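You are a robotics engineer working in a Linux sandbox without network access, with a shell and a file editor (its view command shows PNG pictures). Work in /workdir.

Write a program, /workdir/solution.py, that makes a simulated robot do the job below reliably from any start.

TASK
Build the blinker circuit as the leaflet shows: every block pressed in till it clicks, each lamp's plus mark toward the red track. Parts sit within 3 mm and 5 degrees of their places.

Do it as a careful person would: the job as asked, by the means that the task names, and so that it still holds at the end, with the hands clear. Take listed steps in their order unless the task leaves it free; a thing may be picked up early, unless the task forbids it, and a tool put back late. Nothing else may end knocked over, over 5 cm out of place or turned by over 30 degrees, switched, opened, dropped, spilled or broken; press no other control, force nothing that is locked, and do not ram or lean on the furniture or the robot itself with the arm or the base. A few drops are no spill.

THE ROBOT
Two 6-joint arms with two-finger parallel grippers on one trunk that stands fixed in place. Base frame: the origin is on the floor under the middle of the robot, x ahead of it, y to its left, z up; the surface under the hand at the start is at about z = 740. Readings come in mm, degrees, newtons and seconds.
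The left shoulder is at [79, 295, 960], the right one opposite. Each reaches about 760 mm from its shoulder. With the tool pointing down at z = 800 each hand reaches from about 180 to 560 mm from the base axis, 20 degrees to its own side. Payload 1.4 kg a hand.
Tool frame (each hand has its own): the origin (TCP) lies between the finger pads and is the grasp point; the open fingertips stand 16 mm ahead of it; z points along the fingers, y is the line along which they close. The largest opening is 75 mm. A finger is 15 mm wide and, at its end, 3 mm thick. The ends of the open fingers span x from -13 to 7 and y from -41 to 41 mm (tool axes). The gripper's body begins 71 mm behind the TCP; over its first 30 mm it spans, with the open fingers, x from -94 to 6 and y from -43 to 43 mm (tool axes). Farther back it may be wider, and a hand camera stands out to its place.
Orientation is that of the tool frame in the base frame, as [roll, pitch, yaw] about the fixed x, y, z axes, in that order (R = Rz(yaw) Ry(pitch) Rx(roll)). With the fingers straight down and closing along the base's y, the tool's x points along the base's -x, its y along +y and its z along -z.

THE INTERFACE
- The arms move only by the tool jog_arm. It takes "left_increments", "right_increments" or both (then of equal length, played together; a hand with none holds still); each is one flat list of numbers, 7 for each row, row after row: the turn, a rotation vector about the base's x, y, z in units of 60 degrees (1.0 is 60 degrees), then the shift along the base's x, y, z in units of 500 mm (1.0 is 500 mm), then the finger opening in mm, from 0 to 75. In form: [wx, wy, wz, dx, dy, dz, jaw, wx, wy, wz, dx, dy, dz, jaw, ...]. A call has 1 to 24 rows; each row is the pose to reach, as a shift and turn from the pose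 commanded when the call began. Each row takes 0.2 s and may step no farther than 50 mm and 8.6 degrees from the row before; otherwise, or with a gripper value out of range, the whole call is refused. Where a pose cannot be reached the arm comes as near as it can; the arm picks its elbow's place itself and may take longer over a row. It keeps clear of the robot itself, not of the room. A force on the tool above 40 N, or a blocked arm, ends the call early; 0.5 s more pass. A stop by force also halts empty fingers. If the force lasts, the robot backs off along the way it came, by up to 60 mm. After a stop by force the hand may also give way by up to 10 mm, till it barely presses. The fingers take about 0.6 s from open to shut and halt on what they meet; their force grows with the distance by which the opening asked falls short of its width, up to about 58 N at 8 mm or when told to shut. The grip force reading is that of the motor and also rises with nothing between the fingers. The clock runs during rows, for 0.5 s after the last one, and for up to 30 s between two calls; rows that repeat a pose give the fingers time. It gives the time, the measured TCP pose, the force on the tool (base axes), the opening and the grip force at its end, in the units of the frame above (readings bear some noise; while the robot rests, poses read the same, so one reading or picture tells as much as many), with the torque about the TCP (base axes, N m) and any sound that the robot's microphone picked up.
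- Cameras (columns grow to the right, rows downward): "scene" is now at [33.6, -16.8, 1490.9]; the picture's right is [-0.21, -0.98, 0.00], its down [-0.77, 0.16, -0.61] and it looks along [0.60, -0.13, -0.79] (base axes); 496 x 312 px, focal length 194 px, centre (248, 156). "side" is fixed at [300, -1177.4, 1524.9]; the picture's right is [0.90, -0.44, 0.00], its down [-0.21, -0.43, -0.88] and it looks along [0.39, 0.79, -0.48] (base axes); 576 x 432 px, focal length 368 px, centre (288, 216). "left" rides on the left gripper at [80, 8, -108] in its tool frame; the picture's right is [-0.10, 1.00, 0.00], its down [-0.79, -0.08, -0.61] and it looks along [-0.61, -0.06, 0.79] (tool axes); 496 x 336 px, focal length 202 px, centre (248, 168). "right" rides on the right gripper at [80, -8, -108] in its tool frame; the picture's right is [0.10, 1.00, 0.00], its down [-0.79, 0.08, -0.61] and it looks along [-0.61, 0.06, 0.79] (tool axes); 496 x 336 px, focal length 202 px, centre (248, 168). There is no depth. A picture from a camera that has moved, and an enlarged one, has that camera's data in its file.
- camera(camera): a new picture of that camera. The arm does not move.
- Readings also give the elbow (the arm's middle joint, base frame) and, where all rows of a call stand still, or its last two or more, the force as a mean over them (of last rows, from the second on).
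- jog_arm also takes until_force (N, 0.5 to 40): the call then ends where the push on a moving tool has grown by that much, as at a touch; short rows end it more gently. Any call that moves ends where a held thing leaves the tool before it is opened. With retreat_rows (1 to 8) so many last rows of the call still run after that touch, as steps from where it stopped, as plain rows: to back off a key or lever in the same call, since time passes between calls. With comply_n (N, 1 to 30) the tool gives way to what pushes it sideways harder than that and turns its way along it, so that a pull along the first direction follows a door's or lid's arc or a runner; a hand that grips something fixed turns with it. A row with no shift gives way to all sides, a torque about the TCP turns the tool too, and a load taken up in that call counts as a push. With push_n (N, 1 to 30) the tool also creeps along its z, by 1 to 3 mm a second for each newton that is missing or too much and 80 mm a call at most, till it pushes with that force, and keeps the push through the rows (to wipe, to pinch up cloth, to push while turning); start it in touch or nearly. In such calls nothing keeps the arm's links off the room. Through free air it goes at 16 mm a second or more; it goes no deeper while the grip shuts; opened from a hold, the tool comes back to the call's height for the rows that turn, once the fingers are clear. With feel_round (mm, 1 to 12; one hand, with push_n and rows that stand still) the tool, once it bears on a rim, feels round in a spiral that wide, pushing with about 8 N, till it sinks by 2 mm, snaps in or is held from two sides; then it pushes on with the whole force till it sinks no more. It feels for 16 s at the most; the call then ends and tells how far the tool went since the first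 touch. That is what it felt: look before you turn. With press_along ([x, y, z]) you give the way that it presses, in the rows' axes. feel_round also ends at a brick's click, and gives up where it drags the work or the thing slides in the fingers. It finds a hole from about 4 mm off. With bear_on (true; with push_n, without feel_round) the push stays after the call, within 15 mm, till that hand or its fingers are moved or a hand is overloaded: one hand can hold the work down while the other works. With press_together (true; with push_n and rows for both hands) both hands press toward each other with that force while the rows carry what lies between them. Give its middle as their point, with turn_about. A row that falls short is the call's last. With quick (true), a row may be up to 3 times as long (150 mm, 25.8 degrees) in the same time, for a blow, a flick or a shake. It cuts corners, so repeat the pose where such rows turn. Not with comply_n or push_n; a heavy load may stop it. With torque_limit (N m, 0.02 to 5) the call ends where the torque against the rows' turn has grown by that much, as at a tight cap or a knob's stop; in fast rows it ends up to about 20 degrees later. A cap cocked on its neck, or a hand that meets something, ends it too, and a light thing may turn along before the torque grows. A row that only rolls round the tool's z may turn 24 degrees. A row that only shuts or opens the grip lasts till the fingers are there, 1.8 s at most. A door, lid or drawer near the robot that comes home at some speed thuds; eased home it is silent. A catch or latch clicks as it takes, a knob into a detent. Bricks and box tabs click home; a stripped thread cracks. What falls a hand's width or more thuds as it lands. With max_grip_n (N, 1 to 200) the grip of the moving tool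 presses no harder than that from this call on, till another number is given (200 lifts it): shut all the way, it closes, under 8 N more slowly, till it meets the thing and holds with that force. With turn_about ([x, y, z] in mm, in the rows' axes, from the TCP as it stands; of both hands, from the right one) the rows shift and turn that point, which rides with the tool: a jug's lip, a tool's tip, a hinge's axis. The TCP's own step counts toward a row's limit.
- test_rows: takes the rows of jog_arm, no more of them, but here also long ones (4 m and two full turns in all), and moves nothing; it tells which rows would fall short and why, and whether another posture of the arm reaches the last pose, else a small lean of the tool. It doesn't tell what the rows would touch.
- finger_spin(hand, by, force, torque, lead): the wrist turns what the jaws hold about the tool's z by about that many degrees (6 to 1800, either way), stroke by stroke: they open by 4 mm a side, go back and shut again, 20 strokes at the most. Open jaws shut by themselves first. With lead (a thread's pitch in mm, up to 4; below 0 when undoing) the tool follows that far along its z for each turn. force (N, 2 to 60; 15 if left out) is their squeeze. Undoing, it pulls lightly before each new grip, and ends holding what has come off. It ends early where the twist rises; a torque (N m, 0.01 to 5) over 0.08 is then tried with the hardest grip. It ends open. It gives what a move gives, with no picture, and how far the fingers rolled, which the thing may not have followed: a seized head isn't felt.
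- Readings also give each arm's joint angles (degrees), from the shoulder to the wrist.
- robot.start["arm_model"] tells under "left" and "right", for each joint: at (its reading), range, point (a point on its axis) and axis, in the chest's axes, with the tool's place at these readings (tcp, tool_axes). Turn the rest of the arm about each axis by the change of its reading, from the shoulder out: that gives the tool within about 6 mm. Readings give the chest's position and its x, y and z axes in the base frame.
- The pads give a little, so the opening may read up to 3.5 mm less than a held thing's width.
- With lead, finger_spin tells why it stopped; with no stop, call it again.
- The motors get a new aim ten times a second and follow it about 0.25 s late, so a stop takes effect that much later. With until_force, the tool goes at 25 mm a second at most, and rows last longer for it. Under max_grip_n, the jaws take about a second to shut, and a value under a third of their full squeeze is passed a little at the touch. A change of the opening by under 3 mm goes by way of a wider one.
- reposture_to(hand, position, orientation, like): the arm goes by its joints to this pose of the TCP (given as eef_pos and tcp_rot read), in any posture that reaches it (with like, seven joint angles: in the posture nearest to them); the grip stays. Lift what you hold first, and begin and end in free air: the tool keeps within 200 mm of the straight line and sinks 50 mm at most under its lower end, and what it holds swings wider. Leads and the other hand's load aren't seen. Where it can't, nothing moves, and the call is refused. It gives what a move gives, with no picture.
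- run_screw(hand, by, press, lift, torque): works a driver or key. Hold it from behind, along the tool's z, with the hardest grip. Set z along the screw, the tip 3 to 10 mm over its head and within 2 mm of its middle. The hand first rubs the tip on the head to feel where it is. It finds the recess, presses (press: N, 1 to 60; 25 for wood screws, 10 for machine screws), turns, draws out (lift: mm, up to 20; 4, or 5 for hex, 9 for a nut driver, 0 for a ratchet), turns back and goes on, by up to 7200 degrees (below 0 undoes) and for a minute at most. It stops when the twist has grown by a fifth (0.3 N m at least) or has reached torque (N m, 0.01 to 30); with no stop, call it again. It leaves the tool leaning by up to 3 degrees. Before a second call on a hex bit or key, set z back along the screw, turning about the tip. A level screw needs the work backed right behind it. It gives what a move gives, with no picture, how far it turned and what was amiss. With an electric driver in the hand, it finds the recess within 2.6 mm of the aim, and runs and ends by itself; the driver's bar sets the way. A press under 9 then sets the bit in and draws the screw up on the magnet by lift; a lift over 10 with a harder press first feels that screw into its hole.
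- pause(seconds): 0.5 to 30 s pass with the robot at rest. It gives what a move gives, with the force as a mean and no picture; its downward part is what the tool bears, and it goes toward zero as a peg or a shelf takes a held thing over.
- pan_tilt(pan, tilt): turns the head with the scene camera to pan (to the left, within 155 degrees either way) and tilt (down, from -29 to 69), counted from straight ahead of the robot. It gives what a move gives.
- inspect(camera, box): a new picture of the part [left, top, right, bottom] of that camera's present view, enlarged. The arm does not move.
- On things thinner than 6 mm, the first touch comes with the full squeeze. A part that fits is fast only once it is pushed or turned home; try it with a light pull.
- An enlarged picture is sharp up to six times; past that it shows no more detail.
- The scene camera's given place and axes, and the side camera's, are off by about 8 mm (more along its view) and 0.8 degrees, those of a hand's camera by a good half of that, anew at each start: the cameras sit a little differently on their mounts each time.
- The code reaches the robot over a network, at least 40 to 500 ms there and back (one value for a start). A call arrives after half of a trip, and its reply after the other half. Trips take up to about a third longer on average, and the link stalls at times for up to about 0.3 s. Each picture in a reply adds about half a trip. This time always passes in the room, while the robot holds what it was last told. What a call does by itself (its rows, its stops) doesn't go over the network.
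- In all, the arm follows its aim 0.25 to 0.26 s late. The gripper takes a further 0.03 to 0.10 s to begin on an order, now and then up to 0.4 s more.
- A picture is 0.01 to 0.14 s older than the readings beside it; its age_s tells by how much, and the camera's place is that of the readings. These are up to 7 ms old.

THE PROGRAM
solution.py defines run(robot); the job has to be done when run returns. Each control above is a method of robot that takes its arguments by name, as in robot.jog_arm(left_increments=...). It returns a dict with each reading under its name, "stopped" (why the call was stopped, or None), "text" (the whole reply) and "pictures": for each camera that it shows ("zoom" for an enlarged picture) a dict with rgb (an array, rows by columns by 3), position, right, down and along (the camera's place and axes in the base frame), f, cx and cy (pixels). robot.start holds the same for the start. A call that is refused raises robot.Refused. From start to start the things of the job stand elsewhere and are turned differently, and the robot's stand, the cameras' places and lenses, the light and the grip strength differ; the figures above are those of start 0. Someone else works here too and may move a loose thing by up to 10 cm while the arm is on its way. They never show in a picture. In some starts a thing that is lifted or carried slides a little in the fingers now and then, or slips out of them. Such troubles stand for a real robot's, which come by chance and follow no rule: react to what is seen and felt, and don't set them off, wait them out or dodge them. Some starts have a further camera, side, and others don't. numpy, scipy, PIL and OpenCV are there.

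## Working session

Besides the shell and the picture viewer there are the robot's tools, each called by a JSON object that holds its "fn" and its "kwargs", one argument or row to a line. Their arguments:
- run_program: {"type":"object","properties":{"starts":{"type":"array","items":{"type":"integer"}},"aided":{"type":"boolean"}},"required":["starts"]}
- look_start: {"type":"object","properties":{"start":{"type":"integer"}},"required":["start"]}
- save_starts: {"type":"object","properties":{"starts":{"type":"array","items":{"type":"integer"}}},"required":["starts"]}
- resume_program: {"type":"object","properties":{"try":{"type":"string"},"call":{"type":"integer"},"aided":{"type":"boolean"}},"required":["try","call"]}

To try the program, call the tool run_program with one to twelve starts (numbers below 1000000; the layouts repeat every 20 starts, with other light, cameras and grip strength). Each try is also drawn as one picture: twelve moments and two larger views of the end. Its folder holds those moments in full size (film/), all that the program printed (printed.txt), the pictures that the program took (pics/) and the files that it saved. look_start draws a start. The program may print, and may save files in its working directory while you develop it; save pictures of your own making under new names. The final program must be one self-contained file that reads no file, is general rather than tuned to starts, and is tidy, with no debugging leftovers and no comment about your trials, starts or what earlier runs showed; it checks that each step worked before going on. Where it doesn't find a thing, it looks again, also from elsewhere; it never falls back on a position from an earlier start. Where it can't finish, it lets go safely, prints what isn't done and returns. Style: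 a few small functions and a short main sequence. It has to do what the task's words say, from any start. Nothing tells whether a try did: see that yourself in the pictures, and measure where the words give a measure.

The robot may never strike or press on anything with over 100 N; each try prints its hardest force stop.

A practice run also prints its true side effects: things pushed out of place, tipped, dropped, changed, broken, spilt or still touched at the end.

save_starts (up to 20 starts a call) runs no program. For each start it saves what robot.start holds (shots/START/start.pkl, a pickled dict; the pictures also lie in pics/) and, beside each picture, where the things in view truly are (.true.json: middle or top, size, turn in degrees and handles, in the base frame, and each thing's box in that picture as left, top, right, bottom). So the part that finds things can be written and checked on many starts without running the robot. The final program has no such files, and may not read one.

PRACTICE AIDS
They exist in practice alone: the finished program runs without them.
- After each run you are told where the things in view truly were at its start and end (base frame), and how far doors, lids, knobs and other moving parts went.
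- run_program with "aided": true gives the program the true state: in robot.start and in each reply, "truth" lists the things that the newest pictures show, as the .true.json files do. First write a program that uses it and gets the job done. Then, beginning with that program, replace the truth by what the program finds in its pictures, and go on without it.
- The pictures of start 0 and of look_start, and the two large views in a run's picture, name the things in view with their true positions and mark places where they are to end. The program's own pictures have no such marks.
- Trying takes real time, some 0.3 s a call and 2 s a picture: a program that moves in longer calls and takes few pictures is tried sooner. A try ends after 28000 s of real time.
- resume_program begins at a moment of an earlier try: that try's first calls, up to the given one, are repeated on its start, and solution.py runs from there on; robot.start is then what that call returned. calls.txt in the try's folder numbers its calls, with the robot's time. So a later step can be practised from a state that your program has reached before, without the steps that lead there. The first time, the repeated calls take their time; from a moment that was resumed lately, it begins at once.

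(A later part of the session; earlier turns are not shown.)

```bash
cd /workdir; cat -n dev/main.py | sed -n 380,800p
```

```text
   380	        self.base, self.unknowns, self.covariance = frame(), np.zeros(len(self.SPREAD)), np.diag(self.SPREAD ** 2)
   381	        self.take_reading(start)
   382	
   383	    def read_pose(self, reply):
   384	        axes = Rotation.from_euler("xyz", reply[self.side + "_tcp_rot"], degrees=True).as_matrix()
   385	        return frame(reply[self.side + "_eef_pos"], axes)
   386	
   387	    def chain(self, q):
   388	        """The tool's pose in the robot's frame by the arm's drawing, and how it changes with each joint."""
   389	        pose, axes, pivots = np.eye(4), [], []
   390	        for axis, pivot, angle in zip(self.axes, self.pivots, q - self.zero):
   391	            axes.append(pose[:3, :3] @ axis)
   392	            pivots.append(carry(pose, pivot))
   393	            spin = turn(axis * angle)
   394	            pose = pose @ frame(pivot - spin @ pivot, spin)
   395	        pose = pose @ self.home
   396	        return pose, np.vstack([np.radians(np.cross(axes, pose[:3, 3] - pivots)).T, np.transpose(axes)])
   397	
   398	    def drawn(self, q):
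   399	        return self.chain(q)[0]
   400	
   401	    def tool(self, q=None, unknowns=None):
   402	        """The tool's true pose, at present or at given joint readings."""
   403	        x = self.unknowns if unknowns is None else unknowns
   404	        q = (self.q if q is None else q) - self.PLAY * np.tanh((self.aim - self.q) / 0.4)
   405	        pose, slope = self.chain(q)
   406	        lever = np.degrees(slope[2]) + np.cross(slope[3:].T, pose[:3, :3] @ [-44, 0, -120])[:, 2]
   407	        pose = self.drawn(q + x[:6] + np.r_[0, x[6:9], 0, 0] * lever / 400)
   408	        pose = nudged(frame(self.pivots[0]), x[9:15]) @ frame(-self.pivots[0]) @ pose
   409	        return self.base @ pose @ nudged(frame(), x[15:21] + x[21:])
   410	
   411	    def solve(self, goal, drawn=False):
   412	        """Joint readings that bring the tool to the goal, and by how much they miss it."""
   413	        q, weights = self.q, np.array([1, 1, 1, 4, 4, 4])
   414	        pose_at, axes = (self.drawn, np.eye(6)) if drawn else (self.tool, np.kron(np.eye(2), self.base[:3, :3]))
   415	        for _ in range(40):
   416	            miss = step_between(pose_at(q), goal) * weights
   417	            if np.abs(miss).max() < 0.02:
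   418	                break
   419	            slope = axes @ self.chain(q)[1] * weights[:, None]
   420	            step = np.linalg.solve(slope.T @ slope + 0.05 * np.eye(6), slope.T @ miss)
   421	            q = np.clip(q + step * min(1, 15 / np.abs(step).max()), *self.limits.T)
   422	        return q, np.abs(miss).max()
   423	
   424	    def effort(self, goal):
   425	        """How far the wrist has to turn for this pose; infinite where the arm doesn't reach it with ease."""
   426	        q, miss = self.solve(goal)
   427	        return abs(q[5]) if miss < 0.1 and q[2] > 45 and np.abs(q - self.limits.T).min() > 4 else np.inf
   428	
   429	    def take_reading(self, reply):
   430	        self.reply, self.gap, before = reply, reply[self.side + "_finger_gap"], self.q
   431	        q, weights = np.array(reply[self.side + "_joint angles"])[self.joints], np.array([0.15, 0.15, 0.15, 1, 1, 1])
   432	        pose, slope = self.chain(q)
   433	        miss = np.r_[step_between(pose, self.read_pose(reply)) * weights, np.zeros(6)]
   434	        self.q = q + np.linalg.lstsq(np.vstack([slope * weights[:, None], np.eye(6)]), miss, rcond=None)[0]
   435	        keep = np.r_[np.ones(21), np.full(6, 0.95 * np.exp(-norm(self.q - before) / 25))]
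   436	        self.unknowns = self.unknowns * keep
   437	        self.covariance = self.covariance * np.outer(keep, keep) + np.diag((1 - keep ** 2) * self.SPREAD ** 2)
   438	
   439	    def jog(self, *aims, jaw=None, pace=1.0, hold=0):
   440	        """Commands the joints through the aims, along straight lines of the tool. Gives what was heard."""
   441	        self.jaw, poses, heard = self.jaw if jaw is None else jaw, [self.command], ""
   442	        for aim in aims:
   443	            step = step_between(poses[-1], self.drawn(aim))
   444	            count = int(np.ceil(max(norm(step[:3]) / 40, norm(step[3:]) / 8, 1e-3) / pace))
   445	            poses += [nudged(poses[-1], step * (k + 1) / count) for k in range(count)]
   446	        poses += poses[-1:] * hold
   447	        for first in range(1, len(poses), 24):
   448	            steps = np.array([step_between(poses[first - 1], pose) for pose in poses[first:first + 24]])
   449	            rows = np.c_[steps[:, 3:] / 60, steps[:, :3] / 500, np.full(len(steps), self.jaw)]
   450	            reply = self.robot.jog_arm(**{self.side + "_increments": rows.ravel().tolist()})
   451	            self.take_reading(reply)
   452	            heard += str(reply.get("heard", ""))
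   453	            if reply["stopped"]:
   454	                self.anchor()
   455	                raise Trouble(f"the {self.side} arm was stopped: {reply['stopped']}")
   456	        self.command, self.aim = poses[-1], aims[-1]
   457	        return heard
   458	
   459	    def anchor(self):
   460	        """Makes the command known again after a call that ended early."""
   461	        self.command, self.aim = self.drawn(self.q), self.q
   462	        angles = Rotation.from_matrix(self.command[:3, :3]).as_euler("xyz", degrees=True)
   463	        self.take_reading(self.robot.reposture_to(hand=self.side, position=self.command[:3, 3].tolist(),
   464	                                                  orientation=angles.tolist(),
   465	                                                  like=self.reply[self.side + "_joint angles"]))
   466	
   467	    def aim_for(self, goal, push=0.0, coming_from=None):
   468	        """The command that takes the tool to the goal against the joints' friction, and pushes down by so many N."""
   469	        q = self.solve(goal)[0]
   470	        way = np.clip((q - (self.q if coming_from is None else coming_from)) / 0.15, -1, 1)
   471	        return q + self.FRICTION * way - np.degrees(np.degrees(self.chain(q)[1][2]) * push / 1000 / self.STIFFNESS)
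   472	
   473	    def move(self, *goals, **options):
   474	        aims = []
   475	        for goal in goals:
   476	            aims.append(self.aim_for(goal, coming_from=aims[-1] if aims else None))
   477	        return self.jog(*aims, **options)
   478	
   479	    def settle(self, q, joints):
   480	        """Brings some joints to q closely: they back off, come in from one side, and are left unloaded."""
   481	        path = [q - self.FRICTION - 0.6] * 2 + list(np.linspace(q - 0.6 + 0.7 * self.FRICTION, q + self.FRICTION, 5))
   482	        self.jog(*[np.where(joints, aim, self.q) for aim in path + path[-1:] * 2 + [q]], hold=1)
   483	
   484	    def picture(self, zoom=None, toward=None):
   485	        """A picture of the hand's camera, enlarged around a point if asked."""
   486	        if zoom:
   487	            size = np.array(self.lens.rgb.shape[1::-1])
   488	            middle = self.lens.pixels(toward, self.tool() @ self.mount)
   489	            corner = np.clip(middle - size / zoom / 2, 0, size - size / zoom)
   490	            reply = self.robot.inspect(camera=self.side, box=np.r_[corner, corner + size / zoom].astype(int).tolist())
   491	        else:
   492	            reply = self.robot.camera(camera=self.side)
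   493	        view = View(reply["pictures"]["zoom" if zoom else self.side])
   494	        self.q = self.solve(view.read_pose @ inv(self.read_mount), drawn=True)[0]
   495	        view.pose, view.white = self.tool() @ self.mount, self.white
   496	        return view
   497	
   498	    def locate(self, view, tilts, yaws, reach):
   499	        """Searches the view for the panel, and moves the panel's frame to where it lies."""
   500	        pose, _, marks = fit_panel(view, search_panel(view, tilts, yaws, reach), spread_of(10, 10, 15, 3, 3, 3))
   501	        if len(marks) < 60:
   502	            return False
   503	        shift = nudged(view.pose, step_between(view.pose, pose) * [1, 1, 0, 0, 0, 1]) @ inv(view.pose)
   504	        self.base, view.pose = shift @ self.base, shift @ view.pose
   505	        self.covariance[[9, 10, 14], [9, 10, 14]] += [16, 16, 0.25]
   506	        return self.sight(view, pose)
   507	
   508	    def sight(self, view, guess=None):
   509	        """Corrects the arm's model by the panel as the view shows it. Tells whether it showed enough."""
   510	        def shift(x):
   511	            return step_between(view.pose, self.tool(None, x) @ self.mount)
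   512	        slope = slopes(shift, self.unknowns)
   513	        pose, covariance, marks = fit_panel(view, view.pose, slope @ self.covariance @ slope.T, guess)
   514	        if len(marks) < 25:
   515	            return False
   516	        seen, before = step_between(view.pose, pose), self.unknowns
   517	        for _ in range(3):
   518	            slope = slopes(shift, self.unknowns)
   519	            spread = slope @ self.covariance @ slope.T
   520	            gain = self.covariance @ slope.T @ inv(spread)
   521	            self.unknowns = before + gain @ (seen - shift(self.unknowns) + slope @ (self.unknowns - before))
   522	        self.covariance = self.covariance - gain @ (spread - covariance) @ gain.T
   523	        view.pose = pose
   524	        paper = sample(view.rgb, view.pixels(marks[:, None] + grid([-6, 6], [-6, 6]).reshape(-1, 3)))
   525	        self.white = view.white = np.nanpercentile(paper, 75, axis=(0, 1))
   526	        return True
   527	
   528	    def measure_mount(self, views):
   529	        """Finds where the camera sits from the open fingertips, which alone stay dark in all the views."""
   530	        view, grey = views[0], np.max([v.rgb.mean(2) for v in views], 0)
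   531	        tips, seen = np.array([(4.7, s * (self.gap / 2 + 2), 16) for s in (-1, 1)]), []
   532	        for tip in tips:
   533	            left, top = view.pixels(tip, self.mount).astype(int) - 45
   534	            window = grey[top:top + 90, left:left + 90]
   535	            parts = ndimage.label(ndimage.binary_opening(window < np.percentile(window, [2, 75]).mean()))[0]
   536	            rows, columns = np.nonzero(parts == np.bincount(parts[parts > 0], minlength=2).argmax())
   537	            end = rows < rows.min() + view.f / 100
   538	            seen.append((left + columns[end].mean(), top + rows[end].mean()))
   539	
   540	        def misses(camera):
   541	            return (view.pixels(tips, camera) - seen).ravel()
   542	        mount = self.mount
   543	        for scale in (10, 0.2):
   544	            mount = fit_pose(misses, mount, self.mount, spread_of(10, 10, 10, 0.01, 0.01, 0.01), scale)[0]
   545	        if np.abs(misses(mount)).max() > 4 or norm(mount[:3, 3] - self.mount[:3, 3]) > 15:
   546	            return False
   547	        self.mount, self.covariance = mount, np.diag(self.SPREAD ** 2)
   548	        return True
   549	
   550	    def rest(self):
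   551	        """Takes the hand up and out to its own side."""
   552	        here = self.drawn(self.q)
   553	        goals = [raised(here, max(0, 900 - here[2, 3])), hand_pose((300, self.sign * 330, 950), 0, 5)]
   554	        self.jog(*[self.solve(goal, drawn=True)[0] for goal in goals])
   555	
   556	
   557	# The steps
   558	
   559	def find_panel(arm):
   560	    """Looks over the table in front of the robot till the panel shows."""
   561	    arm.base = frame((-400, 0, -770))
   562	    for (x, y), yaws in product(((-60, 110), (-90, 10), (-40, 260)), (range(-12, 13, 3), range(-45, 46, 3))):
   563	        arm.move(hand_pose((x, arm.sign * y, 190), 0, 0), jaw=75, hold=2)
   564	        if arm.locate(arm.picture(), (-6, -3, 0, 3, 6), yaws, 240):
   565	            return
   566	    raise Trouble("the panel wasn't found")
   567	
   568	
   569	def calibrate(arm):
   570	    """Measures the fingertips against the white panel, and learns the arm's errors from a few postures."""
   571	    views = []
   572	    for x, y, yaw in ((-60, 70, 0), (-50, 90, -35), (-40, 40, -15), (-70, 50, 15), (-30, 80, -60)):
   573	        arm.move(hand_pose((x, arm.sign * y, 100), arm.sign * yaw, 0), jaw=75, hold=2)
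   574	        views.append(arm.picture(2, carry(arm.tool(), UP * 16)))
   575	        if len(views) >= 3 and arm.measure_mount(views):
   576	            break
   577	    else:
   578	        raise Trouble(f"the {arm.side} fingertips weren't seen")
   579	    for x, y, z, yaw, lean in ((-20, 70, 75, -80, 15), (-50, 60, 90, 0, 20), (-40, 180, 110, 0, 10)):
   580	        arm.move(hand_pose((x, arm.sign * y, z), arm.sign * yaw, lean), hold=2)
   581	        view = arm.picture()
   582	        arm.sight(view, search_panel(view, (-2, 0, 2), (-2, 0, 2), 20))
   583	
   584	
   585	def sight_panel(arm):
   586	    """Takes a new bearing on the panel, and searches for it if it isn't where it was."""
   587	    view = arm.picture()
   588	    return arm.sight(view) or arm.locate(view, (0,), range(-40, 41, 2), 180)
   589	
   590	
   591	def survey(arm, place):
   592	    """The blocks that stand in the tray on the arm's side, as seen from a place above it."""
   593	    arm.move(hand_pose((place[0], arm.sign * place[1], 130), 0, -5), jaw=75, hold=2)
   594	    sight_panel(arm)
   595	    view = arm.picture(1.7, np.array([place[0] + 25, arm.sign * place[1], TRAY]))
   596	    return [Block(kind, pose) for kind in KINDS.values() for pose in find_blocks(view, kind, TRAY)
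   597	            if abs(pose[1, 3]) > 180]
   598	
   599	
   600	def grip_pose(quarter):
   601	    """The hand in a block's frame. Even quarters take the block by its long faces."""
   602	    return upright(0, 0, 0, 90 * quarter) @ hand_pose((-5, 0, 21.5), 0, 20)
   603	
   604	
   605	def grip_width(kind, grip):
   606	    return kind.width if abs(grip[1, 1]) > 0.7 else LENGTH
   607	
   608	
   609	def best_leg(arms, source, goals, quarters):
   610	    """The effort, arm, grip and goal of the easiest way to take a block to one of the goals."""
   611	    legs = [(arm.effort(source @ grip) + arm.effort(goal @ grip), arm, grip, goal)
   612	            for arm, grip, goal in product(arms, map(grip_pose, quarters), goals)]
   613	    return min(legs, key=lambda leg: leg[0])
   614	
   615	
   616	def plan(arms, blocks, target):
   617	    """Chooses a block and its next leg: to the target, or else to the relay sockets for the other hand."""
   618	    goals = [target] if blocks[0].kind.polar else [target, target @ upright(0, 0, 0, 180)]
   619	    blocks = sorted(blocks, key=lambda block: norm(block.pose[:3, 3] - target[:3, 3]))
   620	    effort, *leg = best_leg(arms, blocks[0].pose, goals, (0, 2))
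   621	    if effort < np.inf:
   622	        return blocks[0], *leg, True
   623	    relays = [upright(*RELAY, 0, yaw) for yaw in (90, -90)]
   624	    relays = [relay for relay in relays if best_leg(arms, relay, goals, (0, 2))[0] < np.inf]
   625	    for quarters in ((0, 2), (1, 3)) if relays else ():
   626	        effort, *leg = best_leg(arms, blocks[0].pose, relays, quarters)
   627	        if effort < np.inf:
   628	            return blocks[0], *leg, False
   629	    raise Trouble("no hand reaches both the block and its place")
   630	
   631	
   632	def look_again(arm, block):
   633	    """Finds the block anew from where the hand is. Tells whether it still stands as thought."""
   634	    view = arm.picture(2.5, carry(block.pose, UP * HEIGHT / 2))
   635	    poses = find_blocks(view, block.kind, block.pose[2, 3])
   636	    poses += [] if block.kind.polar else [pose @ upright(0, 0, 0, 180) for pose in poses]
   637	    before, block.pose = block.pose, min(poses, key=lambda pose: norm(step_between(pose, block.pose)), default=None)
   638	    return block.pose is not None and norm(step_between(before, block.pose)) < 12
   639	
   640	
   641	def pick(arm, block, grip):
   642	    """Takes the block out of its holes. Gives its pose in the hand."""
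   643	    width = grip_width(block.kind, grip)
   644	    arm.move(raised(block.pose @ grip, CLEAR), jaw=75, hold=2)
   645	    arm.sight(arm.picture())
   646	    if not look_again(arm, block):
   647	        raise Trouble("the block isn't where it was")
   648	    goal = block.pose @ grip
   649	    arm.move(raised(goal, 32), jaw=width + 18)
   650	    arm.move(goal, pace=0.25)
   651	    if norm(step_between(arm.tool(), goal)[:3]) > 1.5:
   652	        arm.move(goal, pace=0.25)
   653	    arm.jog(arm.q, jaw=0, hold=2)
   654	    if abs(arm.gap - width) > 4:
   655	        raise Trouble("the fingers didn't get the block")
   656	    held = inv(arm.tool()) @ block.pose
   657	    held = nudged(held, step_between(held, inv(grip)) * [0, 1, 0, 1, 0, 1])
   658	    arm.move(raised(goal, 20), pace=0.2)
   659	    arm.move(raised(goal, CLEAR - block.pose[2, 3]))
   660	    return held
   661	
   662	
   663	def see_held(arm, kind, held, spread):
   664	    """The block's pose in the hand, from a picture."""
   665	    def in_sight(points):
   666	        x, y, _ = carry(held, points).T
   667	        return (x > 8) | (np.abs(y) < grip_width(kind, held) / 2 - 2.5)
   668	    tool = arm.tool()
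   669	    view = arm.picture(3.4, carry(tool @ held, UP * 9))
   670	    tool = arm.tool()
   671	    pose, share = fit_block(view, kind, tool @ held, spread, in_sight)
   672	    return inv(tool) @ pose
   673	
   674	
   675	def landing(arm, held, goal):
   676	    """The joints at which the pins would land if the shoulder alone went down, and how far off that is."""
   677	    q = arm.q
   678	    for _ in range(2):
   679	        q = q + SHOULDER * (PIN - 0.7 - (arm.tool(q) @ held)[2, 3]) / arm.chain(q)[1][2, 1]
   680	    return q, step_between(arm.tool(q) @ held, goal)
   681	
   682	
   683	def line_up(arm, held, goal):
   684	    """Hovers the pins over their sockets so closely that the shoulder alone can lower them in."""
   685	    arm.settle(arm.solve(raised(goal, PIN - 0.7) @ inv(held))[0] - 0.85 * SHOULDER, np.ones(6, bool))
   686	    if not sight_panel(arm):
   687	        raise Trouble("the panel isn't in sight")
   688	    for _ in range(6):
   689	        q, miss = landing(arm, held, goal)
   690	        if norm(miss[:2]) < 0.5 and abs(miss[5]) < 1.2:
   691	            break
   692	        slope = slopes(lambda q: step_between(goal, arm.tool(q) @ held), q)[np.ix_([0, 1, 2, 5], [1, 3, 4, 5])]
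   693	        change = np.r_[0, 0, 0, np.linalg.solve(slope, miss[[0, 1, 2, 5]] * [1, 1, 0, abs(miss[5]) > 0.8])[1:]]
   694	        arm.settle(arm.q + change, np.abs(change) > 0.06)
   695	    return landing(arm, held, goal)[0]
   696	
   697	
   698	def enter(arm, held, goal):
   699	    """Lowers the pins into their sockets. Tells whether they went in."""
   700	    q = line_up(arm, held, goal)
   701	    swing = np.linspace(arm.aim + SHOULDER * arm.FRICTION * 0.7, arm.aim + SHOULDER * (q - arm.aim + arm.FRICTION + 0.25), 6)
   702	    deeper = np.linspace(swing[-1], arm.aim_for(raised(goal, 5) @ inv(held)), 5)
   703	    arm.jog(*swing, *deeper[1:], hold=1)
   704	    return (arm.tool() @ held)[2, 3] < PIN - 4
   705	
   706	
   707	def put(arm, block, held, goal, press):
   708	    """Carries the block to the goal and sets it into the sockets; if asked, presses it till it clicks."""
   709	    arm.move(raised(goal, CLEAR) @ inv(held), raised(goal, 36) @ inv(held), hold=2)
   710	    sight_panel(arm)
   711	    held = see_held(arm, block.kind, held, spread_of(2, 1.5, 0.8, 0.8, 1, 0.8, axes=goal[:3, :3]))
   712	    for _ in range(6):
   713	        if enter(arm, held, goal):
   714	            break
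   715	        sight_panel(arm)
   716	        pose = arm.tool() @ held
   717	        held = see_held(arm, block.kind, inv(arm.tool()) @ raised(pose, PIN - pose[2, 3]), spread_of(3, 3, 0.1, 1, 1, 1))
   718	        arm.move(raised(goal, 26) @ inv(held))
   719	    else:
   720	        raise Trouble("the pins didn't find their sockets")
   721	    heard, start = "", arm.q
   722	    for push in (5, 10, 16) if press else (1,):
   723	        heard = arm.jog(arm.aim_for(goal @ inv(held), push, start), pace=0.1, hold=1)
   724	        if "snap" in heard:
   725	            break
   726	    block.pose = goal
   727	    arm.jog(arm.q, hold=1)
   728	    arm.jog(arm.aim, jaw=grip_width(block.kind, held) + 14, hold=1)
   729	    arm.move(raised(arm.tool(), 25), pace=0.3)
   730	    arm.move(raised(arm.tool(), CLEAR - 25))
   731	    return "snap" in heard
   732	
   733	
   734	def run(robot):
   735	    arms, blocks = [Arm(robot, side) for side in ("left", "right")], []
   736	    arms[1].rest()
   737	    for arm in arms:
   738	        find_panel(arm)
   739	        calibrate(arm)
   740	        blocks += survey(arm, (-35, 268))
   741	        arm.rest()
   742	    busy = None
   743	    for name, x, y, yaw in LEAFLET:
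   744	        for _ in range(2):
   745	            block, arm, grip, goal, last = plan(arms, [b for b in blocks if b.kind is KINDS[name]], upright(x, y, 0, yaw))
   746	            if busy not in (None, arm):
   747	                busy.rest()
   748	            busy = arm
   749	            if put(arm, block, pick(arm, block, grip), goal, last) or last:
   750	                blocks.remove(block)
   751	                break
   752	    busy.rest()
```

```bash
cd /workdir; cat solution.py; cat dev/wrap.py; cat dev/extra.py; cat dev/t4.py; ls dev runs; nproc
```

```text
import sys; sys.path.insert(0,'/workdir/dev')
from wrap import run
"dev harness: logs every call and traces main's steps into trace.txt"
import sys,pickle,time,traceback,os
sys.path.insert(0,'/workdir/dev')
import numpy as np, cv2, main as M
np.set_printoptions(precision=2,suppress=True,linewidth=220)
class Rec:
    def __init__(s,robot): s.r=robot; s.start=robot.start; s.Refused=robot.Refused; s.log=[('start',{},robot.start)]; s.truth=robot.start.get('truth'); s.t=0
    def __getattr__(s,n):
        def f(**kw):
            r=getattr(s.r,n)(**kw); s.log.append((n,kw,r)); s.t=r.get('t',s.t)
            if r.get('truth'): s.truth=r['truth']
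            odd=[l for l in r['text'].split('\n') if not l.startswith(('left_','right_','left j','right j','chest','head','t:','stops so'))] if n not in('camera','inspect') else []
            if odd: T('!!',odd)
            return r
        return f
R=None; F=None; LINES=[]
def T(*a):
    l=f'{len(R.log)-1:3d} {R.t:5.0f} '+' '.join(str(x) for x in a); F.write(l+'\n'); F.flush(); LINES.append(l)
def p6(P): return M.step_between(np.eye(4),P)
def kname(k): return [n for n,v in M.KINDS.items() if v is k][0]
def draw(view,kind,pose,exp=None,S=1):
    im=view.rgb[...,::-1].astype(np.uint8).copy()
    for P,c in((exp,(255,200,0)),(pose,(255,0,255))):
        if P is None: continue
        pts=M.outline(kind,M.carry(M.inv(P),view.pose[:3,3]))[0]
        for u in view.pixels(M.carry(P,pts)): cv2.circle(im,tuple(map(int,np.clip(u*16,-1e5,1e5))),14,c,-1,16,4)
    pins=[(-9.5,0,-13),(9.5,0,-13)] if kind.width<30 else [(9.5,0,-13),(-9.5,9.5,-13),(-9.5,-9.5,-13)]
    for u in view.pixels(M.carry(pose,np.array(pins))): cv2.drawMarker(im,tuple(map(int,np.clip(u+.5,-9999,9999))),(0,255,0),cv2.MARKER_CROSS,5)
    return im
def hook(obj,name,after=None,before=None):
    f=getattr(obj,name,None)
    if f is None: return
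    def g(*a,**k):
        b=before(*a,**k) if before else None
        try: r=f(*a,**k)
        except M.Trouble as e:
            if not getattr(e,'seen',0): e.seen=1; T('TROUBLE in',name,':',e)
            raise
        if after: after(r,b,*a,**k)
        return r
    setattr(obj,name,g)
FITS=[]
def install():
    last={}
    hook(M,'fit_panel',lambda r,b,*a,**k:last.update(marks=len(r[2])))
    hook(M.Arm,'sight',lambda r,b,s,v,*a,**k:T(' sight',s.side[0],r,last['marks'],M.step_between(b,v.pose),v.white.round()),lambda s,v,*a,**k:v.pose.copy())
    hook(M.Arm,'locate',lambda r,b,s,*a:T(' locate',s.side[0],r,last['marks'],p6(s.base)))
    hook(M.Arm,'measure_mount',lambda r,b,s,*a:T(' mount',s.side[0],r,s.mount[:3,3]))
    hook(M,'survey',lambda r,b,*a:T('survey',[(kname(x.kind),p6(x.pose)[[0,1,5]].round(1).tolist()) for x in r]))
    hook(M,'plan',lambda r,b,*a:T('PLAN',kname(r[0].kind),r[1].side,'grip',round(np.degrees(np.arctan2(-r[2][0,1],r[2][1,1]))),'to',p6(r[3])[[0,1,5]],r[4:]))
    hook(M,'look_again',lambda r,b,arm,blk,*a:T(' look',r,None if blk.pose is None else M.step_between(b,blk.pose)),lambda arm,blk,*a:blk.pose)
    hook(M,'pick',lambda r,b,arm,blk,grip,*a:T(' picked',arm.gap,M.step_between(M.inv(grip),r)))
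    def fb(r,b,view,kind,exp,spread,in_sight=None,*a,**k):
        last.update(fit=(view,kind,r[0],exp),share=r[1])
    hook(M,'fit_block',fb)
    def sh(r,b,arm,kind,held,*a,**k):
        cv2.imwrite(f'held{len(R.log)-1:03d}.png',draw(*last['fit'])); T(' held',round(last['share'],2),M.step_between(arm.tool()@held,arm.tool()@r),'at',p6(arm.tool()@r))
    hook(M,'see_held',sh)
    hook(M,'line_up',lambda r,b,arm,held,goal,*a:T(' lined',len(R.log)-b,M.landing(arm,held,goal)[1],'h',(arm.tool()@held)[2,3].round(1)),lambda *a:len(R.log))
    hook(M,'enter',lambda r,b,arm,held,goal,*a:T(' enter',r,M.step_between(goal,arm.tool()@held),arm.reply[arm.side+'_contact_force']))
    hook(M,'put',lambda r,b,*a:T(' put',r))
    hook(M.Arm,'jog')
    try:
        import extra; extra.install(M,sys.modules[__name__])
    except ImportError: pass
def run(robot):
    global R,F
    R=Rec(robot); F=open('trace.txt','w'); install()
    try: M.run(R)
    except Exception: T(traceback.format_exc()[-700:]); print(LINES[-1][-300:])
    finally:
        import extra; extra.save()
        if type(robot).__name__!='Fake': pickle.dump(R.log,open('log.pkl','wb'))
    print('snaps',sum('snap' in str(r.get('heard','')) for n,k,r in R.log),'misses',sum('enter False' in l for l in LINES),'troubles',sum('TROUBLE' in l for l in LINES))
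import pickle, copy
VIEWS=[]
def install(M,W):
    seen=set()
    def keep(r,b,view,kind,floor,*a,**k):
        if id(view) not in seen or not VIEWS or VIEWS[-1][2] is not view: VIEWS.append(('find',len(W.R.log)-1,view,W.kname(kind),floor)); seen.add(id(view))
    W.hook(M,'find_blocks',keep)
    def keep2(r,b,view,kind,exp,spread,in_sight=None,*a,**k):
        if in_sight: VIEWS.append(('held',len(W.R.log)-1,view,W.kname(kind),exp,r[0]))
    W.hook(M,'fit_block',keep2)
def save(): pickle.dump(VIEWS,open('views.pkl','wb'))
import sys,pickle; sys.path.insert(0,'/workdir/dev')
from main import *
import main as M, wrap
np.set_printoptions(precision=2,suppress=True,linewidth=200)
for d in sys.argv[1:]:
  for _,i,view,name,exp,pose in [v for v in pickle.load(open(d+'/views.pkl','rb')) if v[0]=='held']:
    if abs(exp[2,3]-13)>.1: continue
    kind=KINDS[name]
    def ins(p): return (p[:,0]*np.sign(carry(inv(pose),view.pose[:3,3])[0])>13)|(np.abs(p[:,1])<kind.width/2-2.5)
    pts,px,nr,c=match_outline(view,kind,pose,1.2,ins); sc=view.f/norm(pose[:3,3]-view.pose[:3,3])
    def res(x):
        P=nudged(pose,np.r_[x[:2],0,x[2:5]]); pins=carry(P,[(-9.5,0,-13),(9.5,0,-13)]); P=raised(P,-pins[:,2].min())
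        p=pts*[1+x[5]/38,1+x[6]/kind.width,1]
        return np.r_[((view.pixels(carry(P,p))-px)*nr).sum(1)/sc,x[2:5]/10,x[5]/10]
    from scipy.optimize import least_squares
    r=least_squares(res,np.zeros(7),loss='cauchy',f_scale=.1)
    print(i,name,len(pts),c,'pose',r.x[:5],'dL,dW',r.x[5:],'mad',np.median(np.abs(r.fun)).round(3))
dev:
__pycache__
base.py
blk.py
col.py
col2.py
col3.py
core.py
ex.py
extra.py
kin.py
main.py
pan.py
reach.py
rec.py
replay.py
startviews.pkl
stiff.py
t1.py
t2.py
t3.py
t4.py
wrap.py

runs:
002_start13
003_start13
004_start13
005_start13
005_start8
006_start13
007_start13
008_start8
009_start8
010_start8
011_start8
012_start8
013_start8
014_start8
015_start8
016_start8
017_start13
017_start8
2
```

```bash
cd /workdir; cat runs/017_start8/trace.txt | cut -c1-200 | head -150; ls runs/017_start8 | head -40
```

```text
  3     3  sight l True 243 [ 0.08  0.25 -8.21  3.55 -1.12 -0.01] [212. 215. 212.]
  3     3  locate l True 243 [-430.     31.78 -770.     -0.      0.     -1.74]
  9    11  mount l True [  80.42   13.55 -105.53]
 11    14  sight l True 238 [ 1.88 -4.31  1.18  0.08 -0.39 -0.27] [193. 196. 193.]
 13    17  sight l True 258 [ 0.55 -0.85  1.05  0.65  0.69  0.11] [200. 203. 199.]
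 15    20  sight l True 259 [-0.86 -0.47  1.05 -0.51 -0.22  0.05] [224. 226. 221.]
 17    22  sight l True 236 [ 1.1   0.58 -0.93 -0.11 -0.23  0.01] [204. 207. 202.]
 18    22 survey [('transistor', [69.5, 235.5, -1.0]), ('capacitor', [-90.7, 235.5, 89.2]), ('yellow resistor', [-90.7, 301.4, 89.8]), ('blue resistor', [-10.6, 301.2, 179.2]), ('green lamp', [-10.3, 
 21    26  sight r True 256 [ -0.15   0.02 -10.    -0.5   -2.04  -0.  ] [238. 231. 218.]
 21    26  locate r True 256 [-424.28   19.68 -770.     -0.      0.      0.24]
 27    34  mount r True [  75.74   -9.32 -104.81]
 29    37  sight r True 208 [-6.21  2.74  4.15 -0.46 -0.16 -0.11] [220. 214. 202.]
 31    40  sight r True 244 [ 1.73 -0.94  0.68  0.22  0.48  0.04] [249. 243. 229.]
 33    42  sight r True 268 [-0.45  0.24 -0.33  0.11 -0.14 -0.13] [242. 234. 221.]
 35    44  sight r True 239 [ 0.54  0.75 -0.7   0.06 -0.28  0.1 ] [247. 239. 225.]
 36    44 survey [('transistor', [-90.2, -300.7, 89.2]), ('capacitor', [69.2, -300.7, 90.4]), ('yellow resistor', [-10.3, -233.4, 2.2]), ('blue resistor', [69.8, -234.2, 90.1]), ('red lamp', [-9.7, -3
 37    46 PLAN transistor left grip 0 to [-50.  95.   0.] (True,)
 39    49  sight l True 66 [-0.48  0.22 -0.23 -0.1  -0.    0.12] [212. 215. 211.]
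 40    49  look True [ 0.47 -0.22  0.    0.    0.    1.07]
 46    57  picked 37.1 [ 0.32  0.    0.66  0.    0.07 -0.  ]
 48    59  sight l True 210 [-0.41 -1.57 -0.22  0.05  0.09 -0.25] [210. 213. 209.]
 49    59  held 0.9 [ 0.63  0.03  0.02  0.24  0.58 -0.05] at [-52.91  93.99  33.76  -0.09   1.95  -1.41]
 51    62  sight l True 186 [ 0.83  0.16 -0.12  0.02 -0.01  0.13] [215. 218. 213.]
 55    74  lined 6 [  0.25   0.21 -12.3    0.66  -0.08  -0.13] h 16.8
 56    77  enter True [ 1.01 -0.01  5.26 -0.23 -0.02  0.19] [-0.8, 1.8, 1.5]
 57    79 !! ['heard: snap']
 61    83  put True
 61    83 PLAN transistor right grip 0 to [ -50. -135.    0.] (True,)
 64    89  sight r True 113 [ 0.21 -0.15 -0.36  0.18  0.12  0.06] [245. 239. 226.]
 65    89  look True [ 0.18 -0.16  0.    0.    0.    0.79]
 71    97  picked 37.0 [-0.17  0.   -1.33 -0.   -0.04 -0.  ]
 73   100  sight r True 174 [ 0.38  0.8   0.43 -0.01  0.05  0.01] [238. 231. 217.]
 74   100  held 0.92 [ 1.64 -0.03 -0.96 -0.26  0.67 -0.32] at [ -51.51 -134.53   32.69    0.11    1.93    0.68]
 76   104  sight r True 162 [ 0.21  0.36  0.04  0.    0.01 -0.02] [246. 239. 225.]
 77   107  lined 3 [ -0.25   0.17 -12.3   -0.05  -0.05  -0.08] h 16.0
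 78   110  enter False [ 0.05 -0.19 11.72  0.01  0.06  0.08] [-1.1, -1.1, 8.7]
 79   110  sight r True 159 [-0.1  -0.04  0.12  0.01  0.01  0.01] [226. 220. 208.]
 80   110  held 0.76 [-1.89 -0.63 -0.09 -0.36  1.95 -0.65] at [ -52.11 -135.58   12.93   -0.38    2.03   -0.5 ]
 83   114  sight r True 161 [ 0.21  0.31  0.07 -0.02  0.02  0.02] [228. 221. 208.]
 85   120  lined 4 [ -0.33  -0.07 -12.3    0.39   0.24  -0.17] h 16.2
 86   122  enter False [ 1.23 -0.03 13.33 -0.17 -0.41  0.11] [-2.3, 1.4, 10.4]
 87   122  sight r True 158 [-0.15 -0.02 -0.04 -0.03 -0.03  0.02] [255. 254. 243.]
 88   122  held 0.92 [ 0.5  -0.19 -0.12 -0.74 -0.34 -1.36] at [ -48.86 -134.84   12.9    -1.     -0.76   -1.16]
 91   126  sight r True 159 [ 0.24  0.14  0.13  0.02  0.   -0.04] [253. 246. 233.]
 97   144  lined 8 [  1.61   0.74 -12.3   -0.18  -0.51  -0.19] h 15.7
 98   146  enter False [-0.58 -0.4  12.62  0.12  0.19  0.21] [-1.5, -1.7, 10.9]
 99   146  sight r True 159 [-0.12  0.32  0.13  0.01  0.03  0.01] [254. 248. 234.]
100   146  held 0.84 [-0.49 -0.24 -0.1  -0.46  0.32 -0.55] at [ -50.95 -135.     12.42   -0.32    0.36   -0.28]
103   150  sight r True 161 [ 0.36 -0.25 -0.04 -0.02 -0.   -0.07] [231. 224. 211.]
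104   154  lined 3 [  0.18   0.   -12.3   -0.38  -0.38  -0.22] h 15.8
105   156  enter False [ 0.65  0.31 13.38 -0.19 -0.23  0.36] [-2.0, -0.6, 9.8]
106   156  sight r True 158 [-0.22  0.07 -0.06  0.04  0.02  0.03] [247. 240. 227.]
107   156  held 0.86 [ 0.7   0.27 -0.06  0.48 -0.55  0.54] at [ -49.16 -134.09   12.86    0.33   -0.76    0.97]
110   160  sight r True 161 [ 0.31 -0.09  0.25  0.02 -0.01 -0.05] [223. 216. 204.]
116   178  lined 8 [  0.86  -0.18 -12.3   -0.16  -0.18  -0.84] h 14.4
117   180  enter False [-0.33  0.72 12.99  0.27 -0.01  0.45] [-2.5, -1.1, 9.8]
118   180  sight r True 162 [-0.18  0.07  0.11  0.01  0.02  0.02] [240. 233. 220.]
119   180  held 0.89 [-0.07  0.05 -0.09  0.1   0.1  -0.02] at [ -50.99 -133.95   12.94    0.34    0.09    0.47]
122   185  sight r True 161 [ 0.28 -0.15 -0.02 -0.02  0.02 -0.05] [250. 243. 230.]
124   190  lined 4 [ -0.05   0.16 -12.3    0.17  -0.08  -0.29] h 15.9
125   193  enter True [ 0.67 -1.24  7.24 -0.36  0.02 -0.31] [1.0, -1.0, 4.2]
126   195 !! ['heard: snap']
130   200  put True
130   200 PLAN capacitor right grip 180 to [-20. -88. -90.] (True,)
132   203  sight r False 0 [0. 0. 0. 0. 0. 0.] [250. 243. 230.]
133   203  look True [ 1.84 -2.36  0.    0.    0.   -2.  ]
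139   211  picked 18.1 [ 0.95  0.    1.52  0.   -0.09  0.  ]
141   216  sight r True 221 [ 0.14 -0.66 -0.21 -0.18 -0.03 -0.14] [222. 215. 202.]
142   216  held 0.86 [-0.26  0.85 -0.07 -0.16  0.16 -0.13] at [ -34.82  -85.07   42.8    -8.84    9.13 -106.  ]
144   220  sight r True 180 [-0.08  0.03  0.2  -0.06  0.03 -0.07] [232. 225. 211.]
150   237  lined 8 [ -0.39  -0.3  -12.3   -0.33  -0.04   0.45] h 16.1
151   240  enter False [-0.12  0.22 11.55  0.26  0.1  -0.38] [1.2, -0.4, 7.3]
152   240  sight r True 176 [-0.12  0.13  0.08 -0.03  0.05 -0.02] [219. 212. 200.]
153   240  held 0.48 [ 0.46 -1.57 -0.01  0.38  0.06  0.05] at [-19.49 -89.09  13.     0.2    0.69 -90.27]
156   244  sight r True 182 [ 0.13 -0.42  0.02 -0.01 -0.04 -0.02] [231. 223. 210.]
161   258  lined 7 [  0.01   0.05 -12.3    0.11   0.11   0.05] h 18.6
162   261  enter True [ 0.16  0.    5.4   0.   -0.3  -0.02] [0.9, -0.6, 1.6]
163   263 !! ['heard: snap']
167   267  put True
167   267 PLAN capacitor left grip 180 to [-20.  48.  90.] (True,)
170   274  sight l True 137 [ 0.74  0.36 -1.06  0.05  0.29  0.07] [221. 224. 220.]
171   274  look True [ 1.02 -0.49  0.    0.    0.    0.93]
177   282  picked 18.2 [-0.99  0.   -0.97  0.   -0.02  0.  ]
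179   284  sight l True 195 [ 0.67  0.11  0.19  0.07 -0.01 -0.06] [188. 191. 187.]
180   284  held 0.76 [-0.3  -1.02 -1.08  0.15  0.09 -0.24] at [-19.3   46.18  33.7   -0.13   0.4   88.92]
182   288  sight l True 174 [ 0.43  1.33 -0.18  0.05 -0.    0.14] [209. 213. 209.]
183   291  lined 3 [ -0.23  -0.15 -12.3    0.69  -0.19  -0.44] h 18.4
184   294  enter False [-0.09  0.41 10.75 -0.4   0.14  0.3 ] [-3.5, 2.6, 4.9]
185   294  sight l True 173 [-0.34 -0.64  0.56 -0.03 -0.01 -0.03] [192. 196. 192.]
186   294  held 0.5 [-0.21  1.49 -0.01 -0.43  0.89 -0.46] at [-20.18  49.11  12.99  -0.05   1.51  89.88]
189   298  sight l True 178 [-0.27 -1.13 -0.08  0.04  0.02 -0.17] [202. 206. 202.]
189   298  lined 2 [  0.25  -0.03 -12.3   -0.19   0.07   0.03] h 14.2
190   301  enter False [-0.59 -1.72 12.37  0.14 -0.27 -0.24] [-1.7, 1.0, 4.5]
191   301  sight l True 176 [ 0.54  0.86  0.31 -0.02 -0.06  0.08] [177. 181. 178.]
192   301  held 0.52 [-0.22 -0.06 -0.01 -0.33  0.73 -0.88] at [-19.5   46.88  13.01  -0.08   0.56  89.05]
195   305  sight l True 177 [-0.37 -0.47 -0.28  0.03  0.06 -0.04] [203. 207. 203.]
201   322  lined 8 [  0.46  -0.1  -12.3    0.29   0.1    0.  ] h 14.8
202   325  enter False [ 0.01 -0.25 12.3  -0.32 -0.24 -0.01] [-2.9, 1.8, 4.5]
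203   325  sight l True 174 [ 0.24  0.4   0.58 -0.05 -0.01  0.07] [190. 193. 190.]
204   325  held 0.61 [-0.04 -0.02 -0.01 -0.1   0.33  0.1 ] at [-18.98  48.13  12.99  -0.51   0.49  90.27]
207   329  sight l True 178 [ 0.33  0.53 -0.58  0.07 -0.   -0.02] [189. 192. 189.]
210   338  lined 5 [ -0.21   0.35 -12.3    0.72   0.09   0.07] h 15.3
211   341  enter False [ 0.   -0.64 12.24 -0.65 -0.12  0.12] [-3.4, 3.6, 4.8]
212   341  sight l True 175 [-0.07 -0.16  0.47 -0.07 -0.    0.01] [212. 216. 212.]
213   341  held 0.67 [ 0.09 -0.13 -0.02 -0.31 -0.16  0.21] at [-19.24  46.81  12.97  -1.23   0.63  90.42]
216   345  sight l True 178 [ 0.01 -0.03 -0.4   0.08  0.04 -0.04] [199. 203. 199.]
222   362  lined 8 [  0.41   0.44 -12.3    0.29   0.02   0.22] h 16.4
223   365  enter False [-0.53 -1.03 12.32 -0.29 -0.1  -0.24] [-2.6, 1.8, 5.0]
224   365  sight l True 175 [ 0.38  0.43  0.34 -0.07 -0.03  0.08] [191. 194. 191.]
225   365  held 0.58 [-0.03 -0.09 -0.   -0.21 -0.01  0.1 ] at [-19.63  47.05  12.9   -0.73   0.37  90.03]
228   369  sight l True 179 [-0.05  0.12 -0.36  0.07  0.02  0.  ] [202. 206. 202.]
234   386  lined 8 [  0.27   0.52 -12.3    0.11   0.02  -0.15] h 18.1
235   389  enter False [ 0.33 -0.65 12.35 -0.19 -0.13  0.19] [0.4, 0.4, 6.7]
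236   389  sight l True 176 [-0.27 -0.26  0.5  -0.   -0.01 -0.04] [204. 207. 204.]
237   389  held 0.52 [-0.03 -0.07 -0.01  0.04  0.36 -0.33] at [-19.33  47.05  13.01  -0.14   0.34  89.92]
238   391 TROUBLE in put : the pins didn't find their sockets
238   391 Traceback (most recent call last):
  File "/workdir/dev/wrap.py", line 69, in run
    try: M.run(R)
         ~~~~~^^^
  File "/workdir/dev/main.py", line 749, in run
    if put(arm, block, pick(arm, block, grip), goal, last) or last:
       ~~~^^^^^^^^^^^^^^^^^^^^^^^^^^^^^^^^^^^^^^^^^^^^^^^^
  File "/workdir/dev/wrap.py", line 35, in g
    try: r=f(*a,**k)
           ~^^^^^^^^
  File "/workdir/dev/main.py", line 720, in put
    raise Trouble("the pins didn't find their sockets")
main.Trouble: the pins didn't find their sockets

calls.txt
film
film.png
held049.png
held074.png
held080.png
held088.png
held100.png
held107.png
held119.png
held142.png
held153.png
held180.png
held186.png
held192.png
held204.png
held213.png
held225.png
held237.png
pics
printed.txt
solution.py
trace.txt
views.pkl
```

View /workdir/start0/pics/000_scene.png

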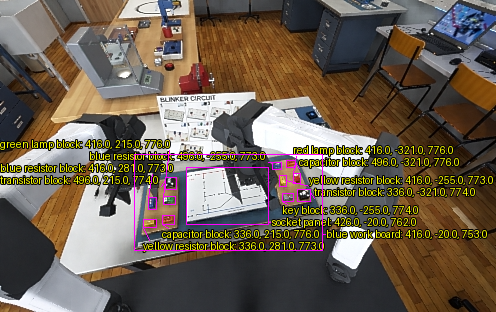

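```bash
cd /workdir; cat mont.py; cat dev/t3.py; cat dev/replay.py; python3 mont.py pics/m.png 2 1.5 runs/017_start8/held186.png runs/017_start8/held204.png runs/017_start8/held153.png runs/017_start8/held088.png
```

```text
import sys
from PIL import Image, ImageDraw
def mont(files,out,cols=3,scale=1.0):
    ims=[Image.open(f).convert('RGB') for f in files]
    w=int(max(i.width for i in ims)*scale);h=int(max(i.height for i in ims)*scale)
    rows=(len(ims)+cols-1)//cols
    W=Image.new('RGB',(w*cols,h*rows))
    for k,i in enumerate(ims):
        i=i.resize((int(i.width*scale),int(i.height*scale)),Image.LANCZOS)
        ImageDraw.Draw(i).text((2,2),files[k].split('/')[-1],fill=(255,0,255))
        W.paste(i,((k%cols)*w,(k//cols)*h))
    W.save(out)
if __name__=='__main__':
    mont(sys.argv[4:],sys.argv[1],int(sys.argv[2]),float(sys.argv[3]))
import sys,pickle; sys.path.insert(0,'/workdir/dev')
from main import *
import wrap
np.set_printoptions(precision=2,suppress=True)
d=sys.argv[1]; want=list(map(int,sys.argv[2:])); import os; log=pickle.load(open(d+'/log.pkl','rb')) if os.path.exists(d+'/log.pkl') else [(0,0,{})]*9999; ims=[]
for _,i,view,name,exp,pose in [v for v in pickle.load(open(d+'/views.pkl','rb')) if v[0]=='held']:
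    if i not in want: continue
    im=wrap.draw(view,KINDS[name],pose)
    for u in view.pixels(on_face(SOCKETS)): cv2.drawMarker(im,tuple(map(int,np.clip(u+.5,-9999,9999))),(0,0,255),cv2.MARKER_CROSS,5)
    t=min([t for t in log[i][2].get('truth',[]) if name.split()[0].replace('link','bridge') in t['name'] and 'block' in t['name']],key=lambda t:norm(np.array(t['centre'])-[426,-20,774]-pose[:3,3]),default=None)
    if t: print(i,np.array(t['centre'])[:2]-[426,-20],t['foot_top_z'][0]-761,t['yaw'],t['tilt'],'est',wrap.p6(pose))
    im=cv2.resize(im[:200,110:390],None,fx=1.7,fy=1.7,interpolation=cv2.INTER_CUBIC); cv2.putText(im,str(i),(3,14),0,.5,(255,0,255)); ims.append(im)
ims+=[ims[0]*0]*(-len(ims)%3)
cv2.imwrite('pics/m.png',np.vstack([np.hstack(ims[k:k+3]) for k in range(0,len(ims),3)]))
import sys,os,pickle; sys.path.insert(0,'/workdir/dev')
import wrap
os.chdir(sys.argv[1]); log=pickle.load(open('log.pkl','rb'))
class Fake:
    replay=1; start=log[0][2]; Refused=type('Refused',(Exception,),{}); i=0
    def __getattr__(s,n):
        def f(**kw):
            s.i+=1; assert log[s.i][0]==n,(s.i,n,log[s.i][0]); return log[s.i][2]
        return f
wrap.run(Fake())
```

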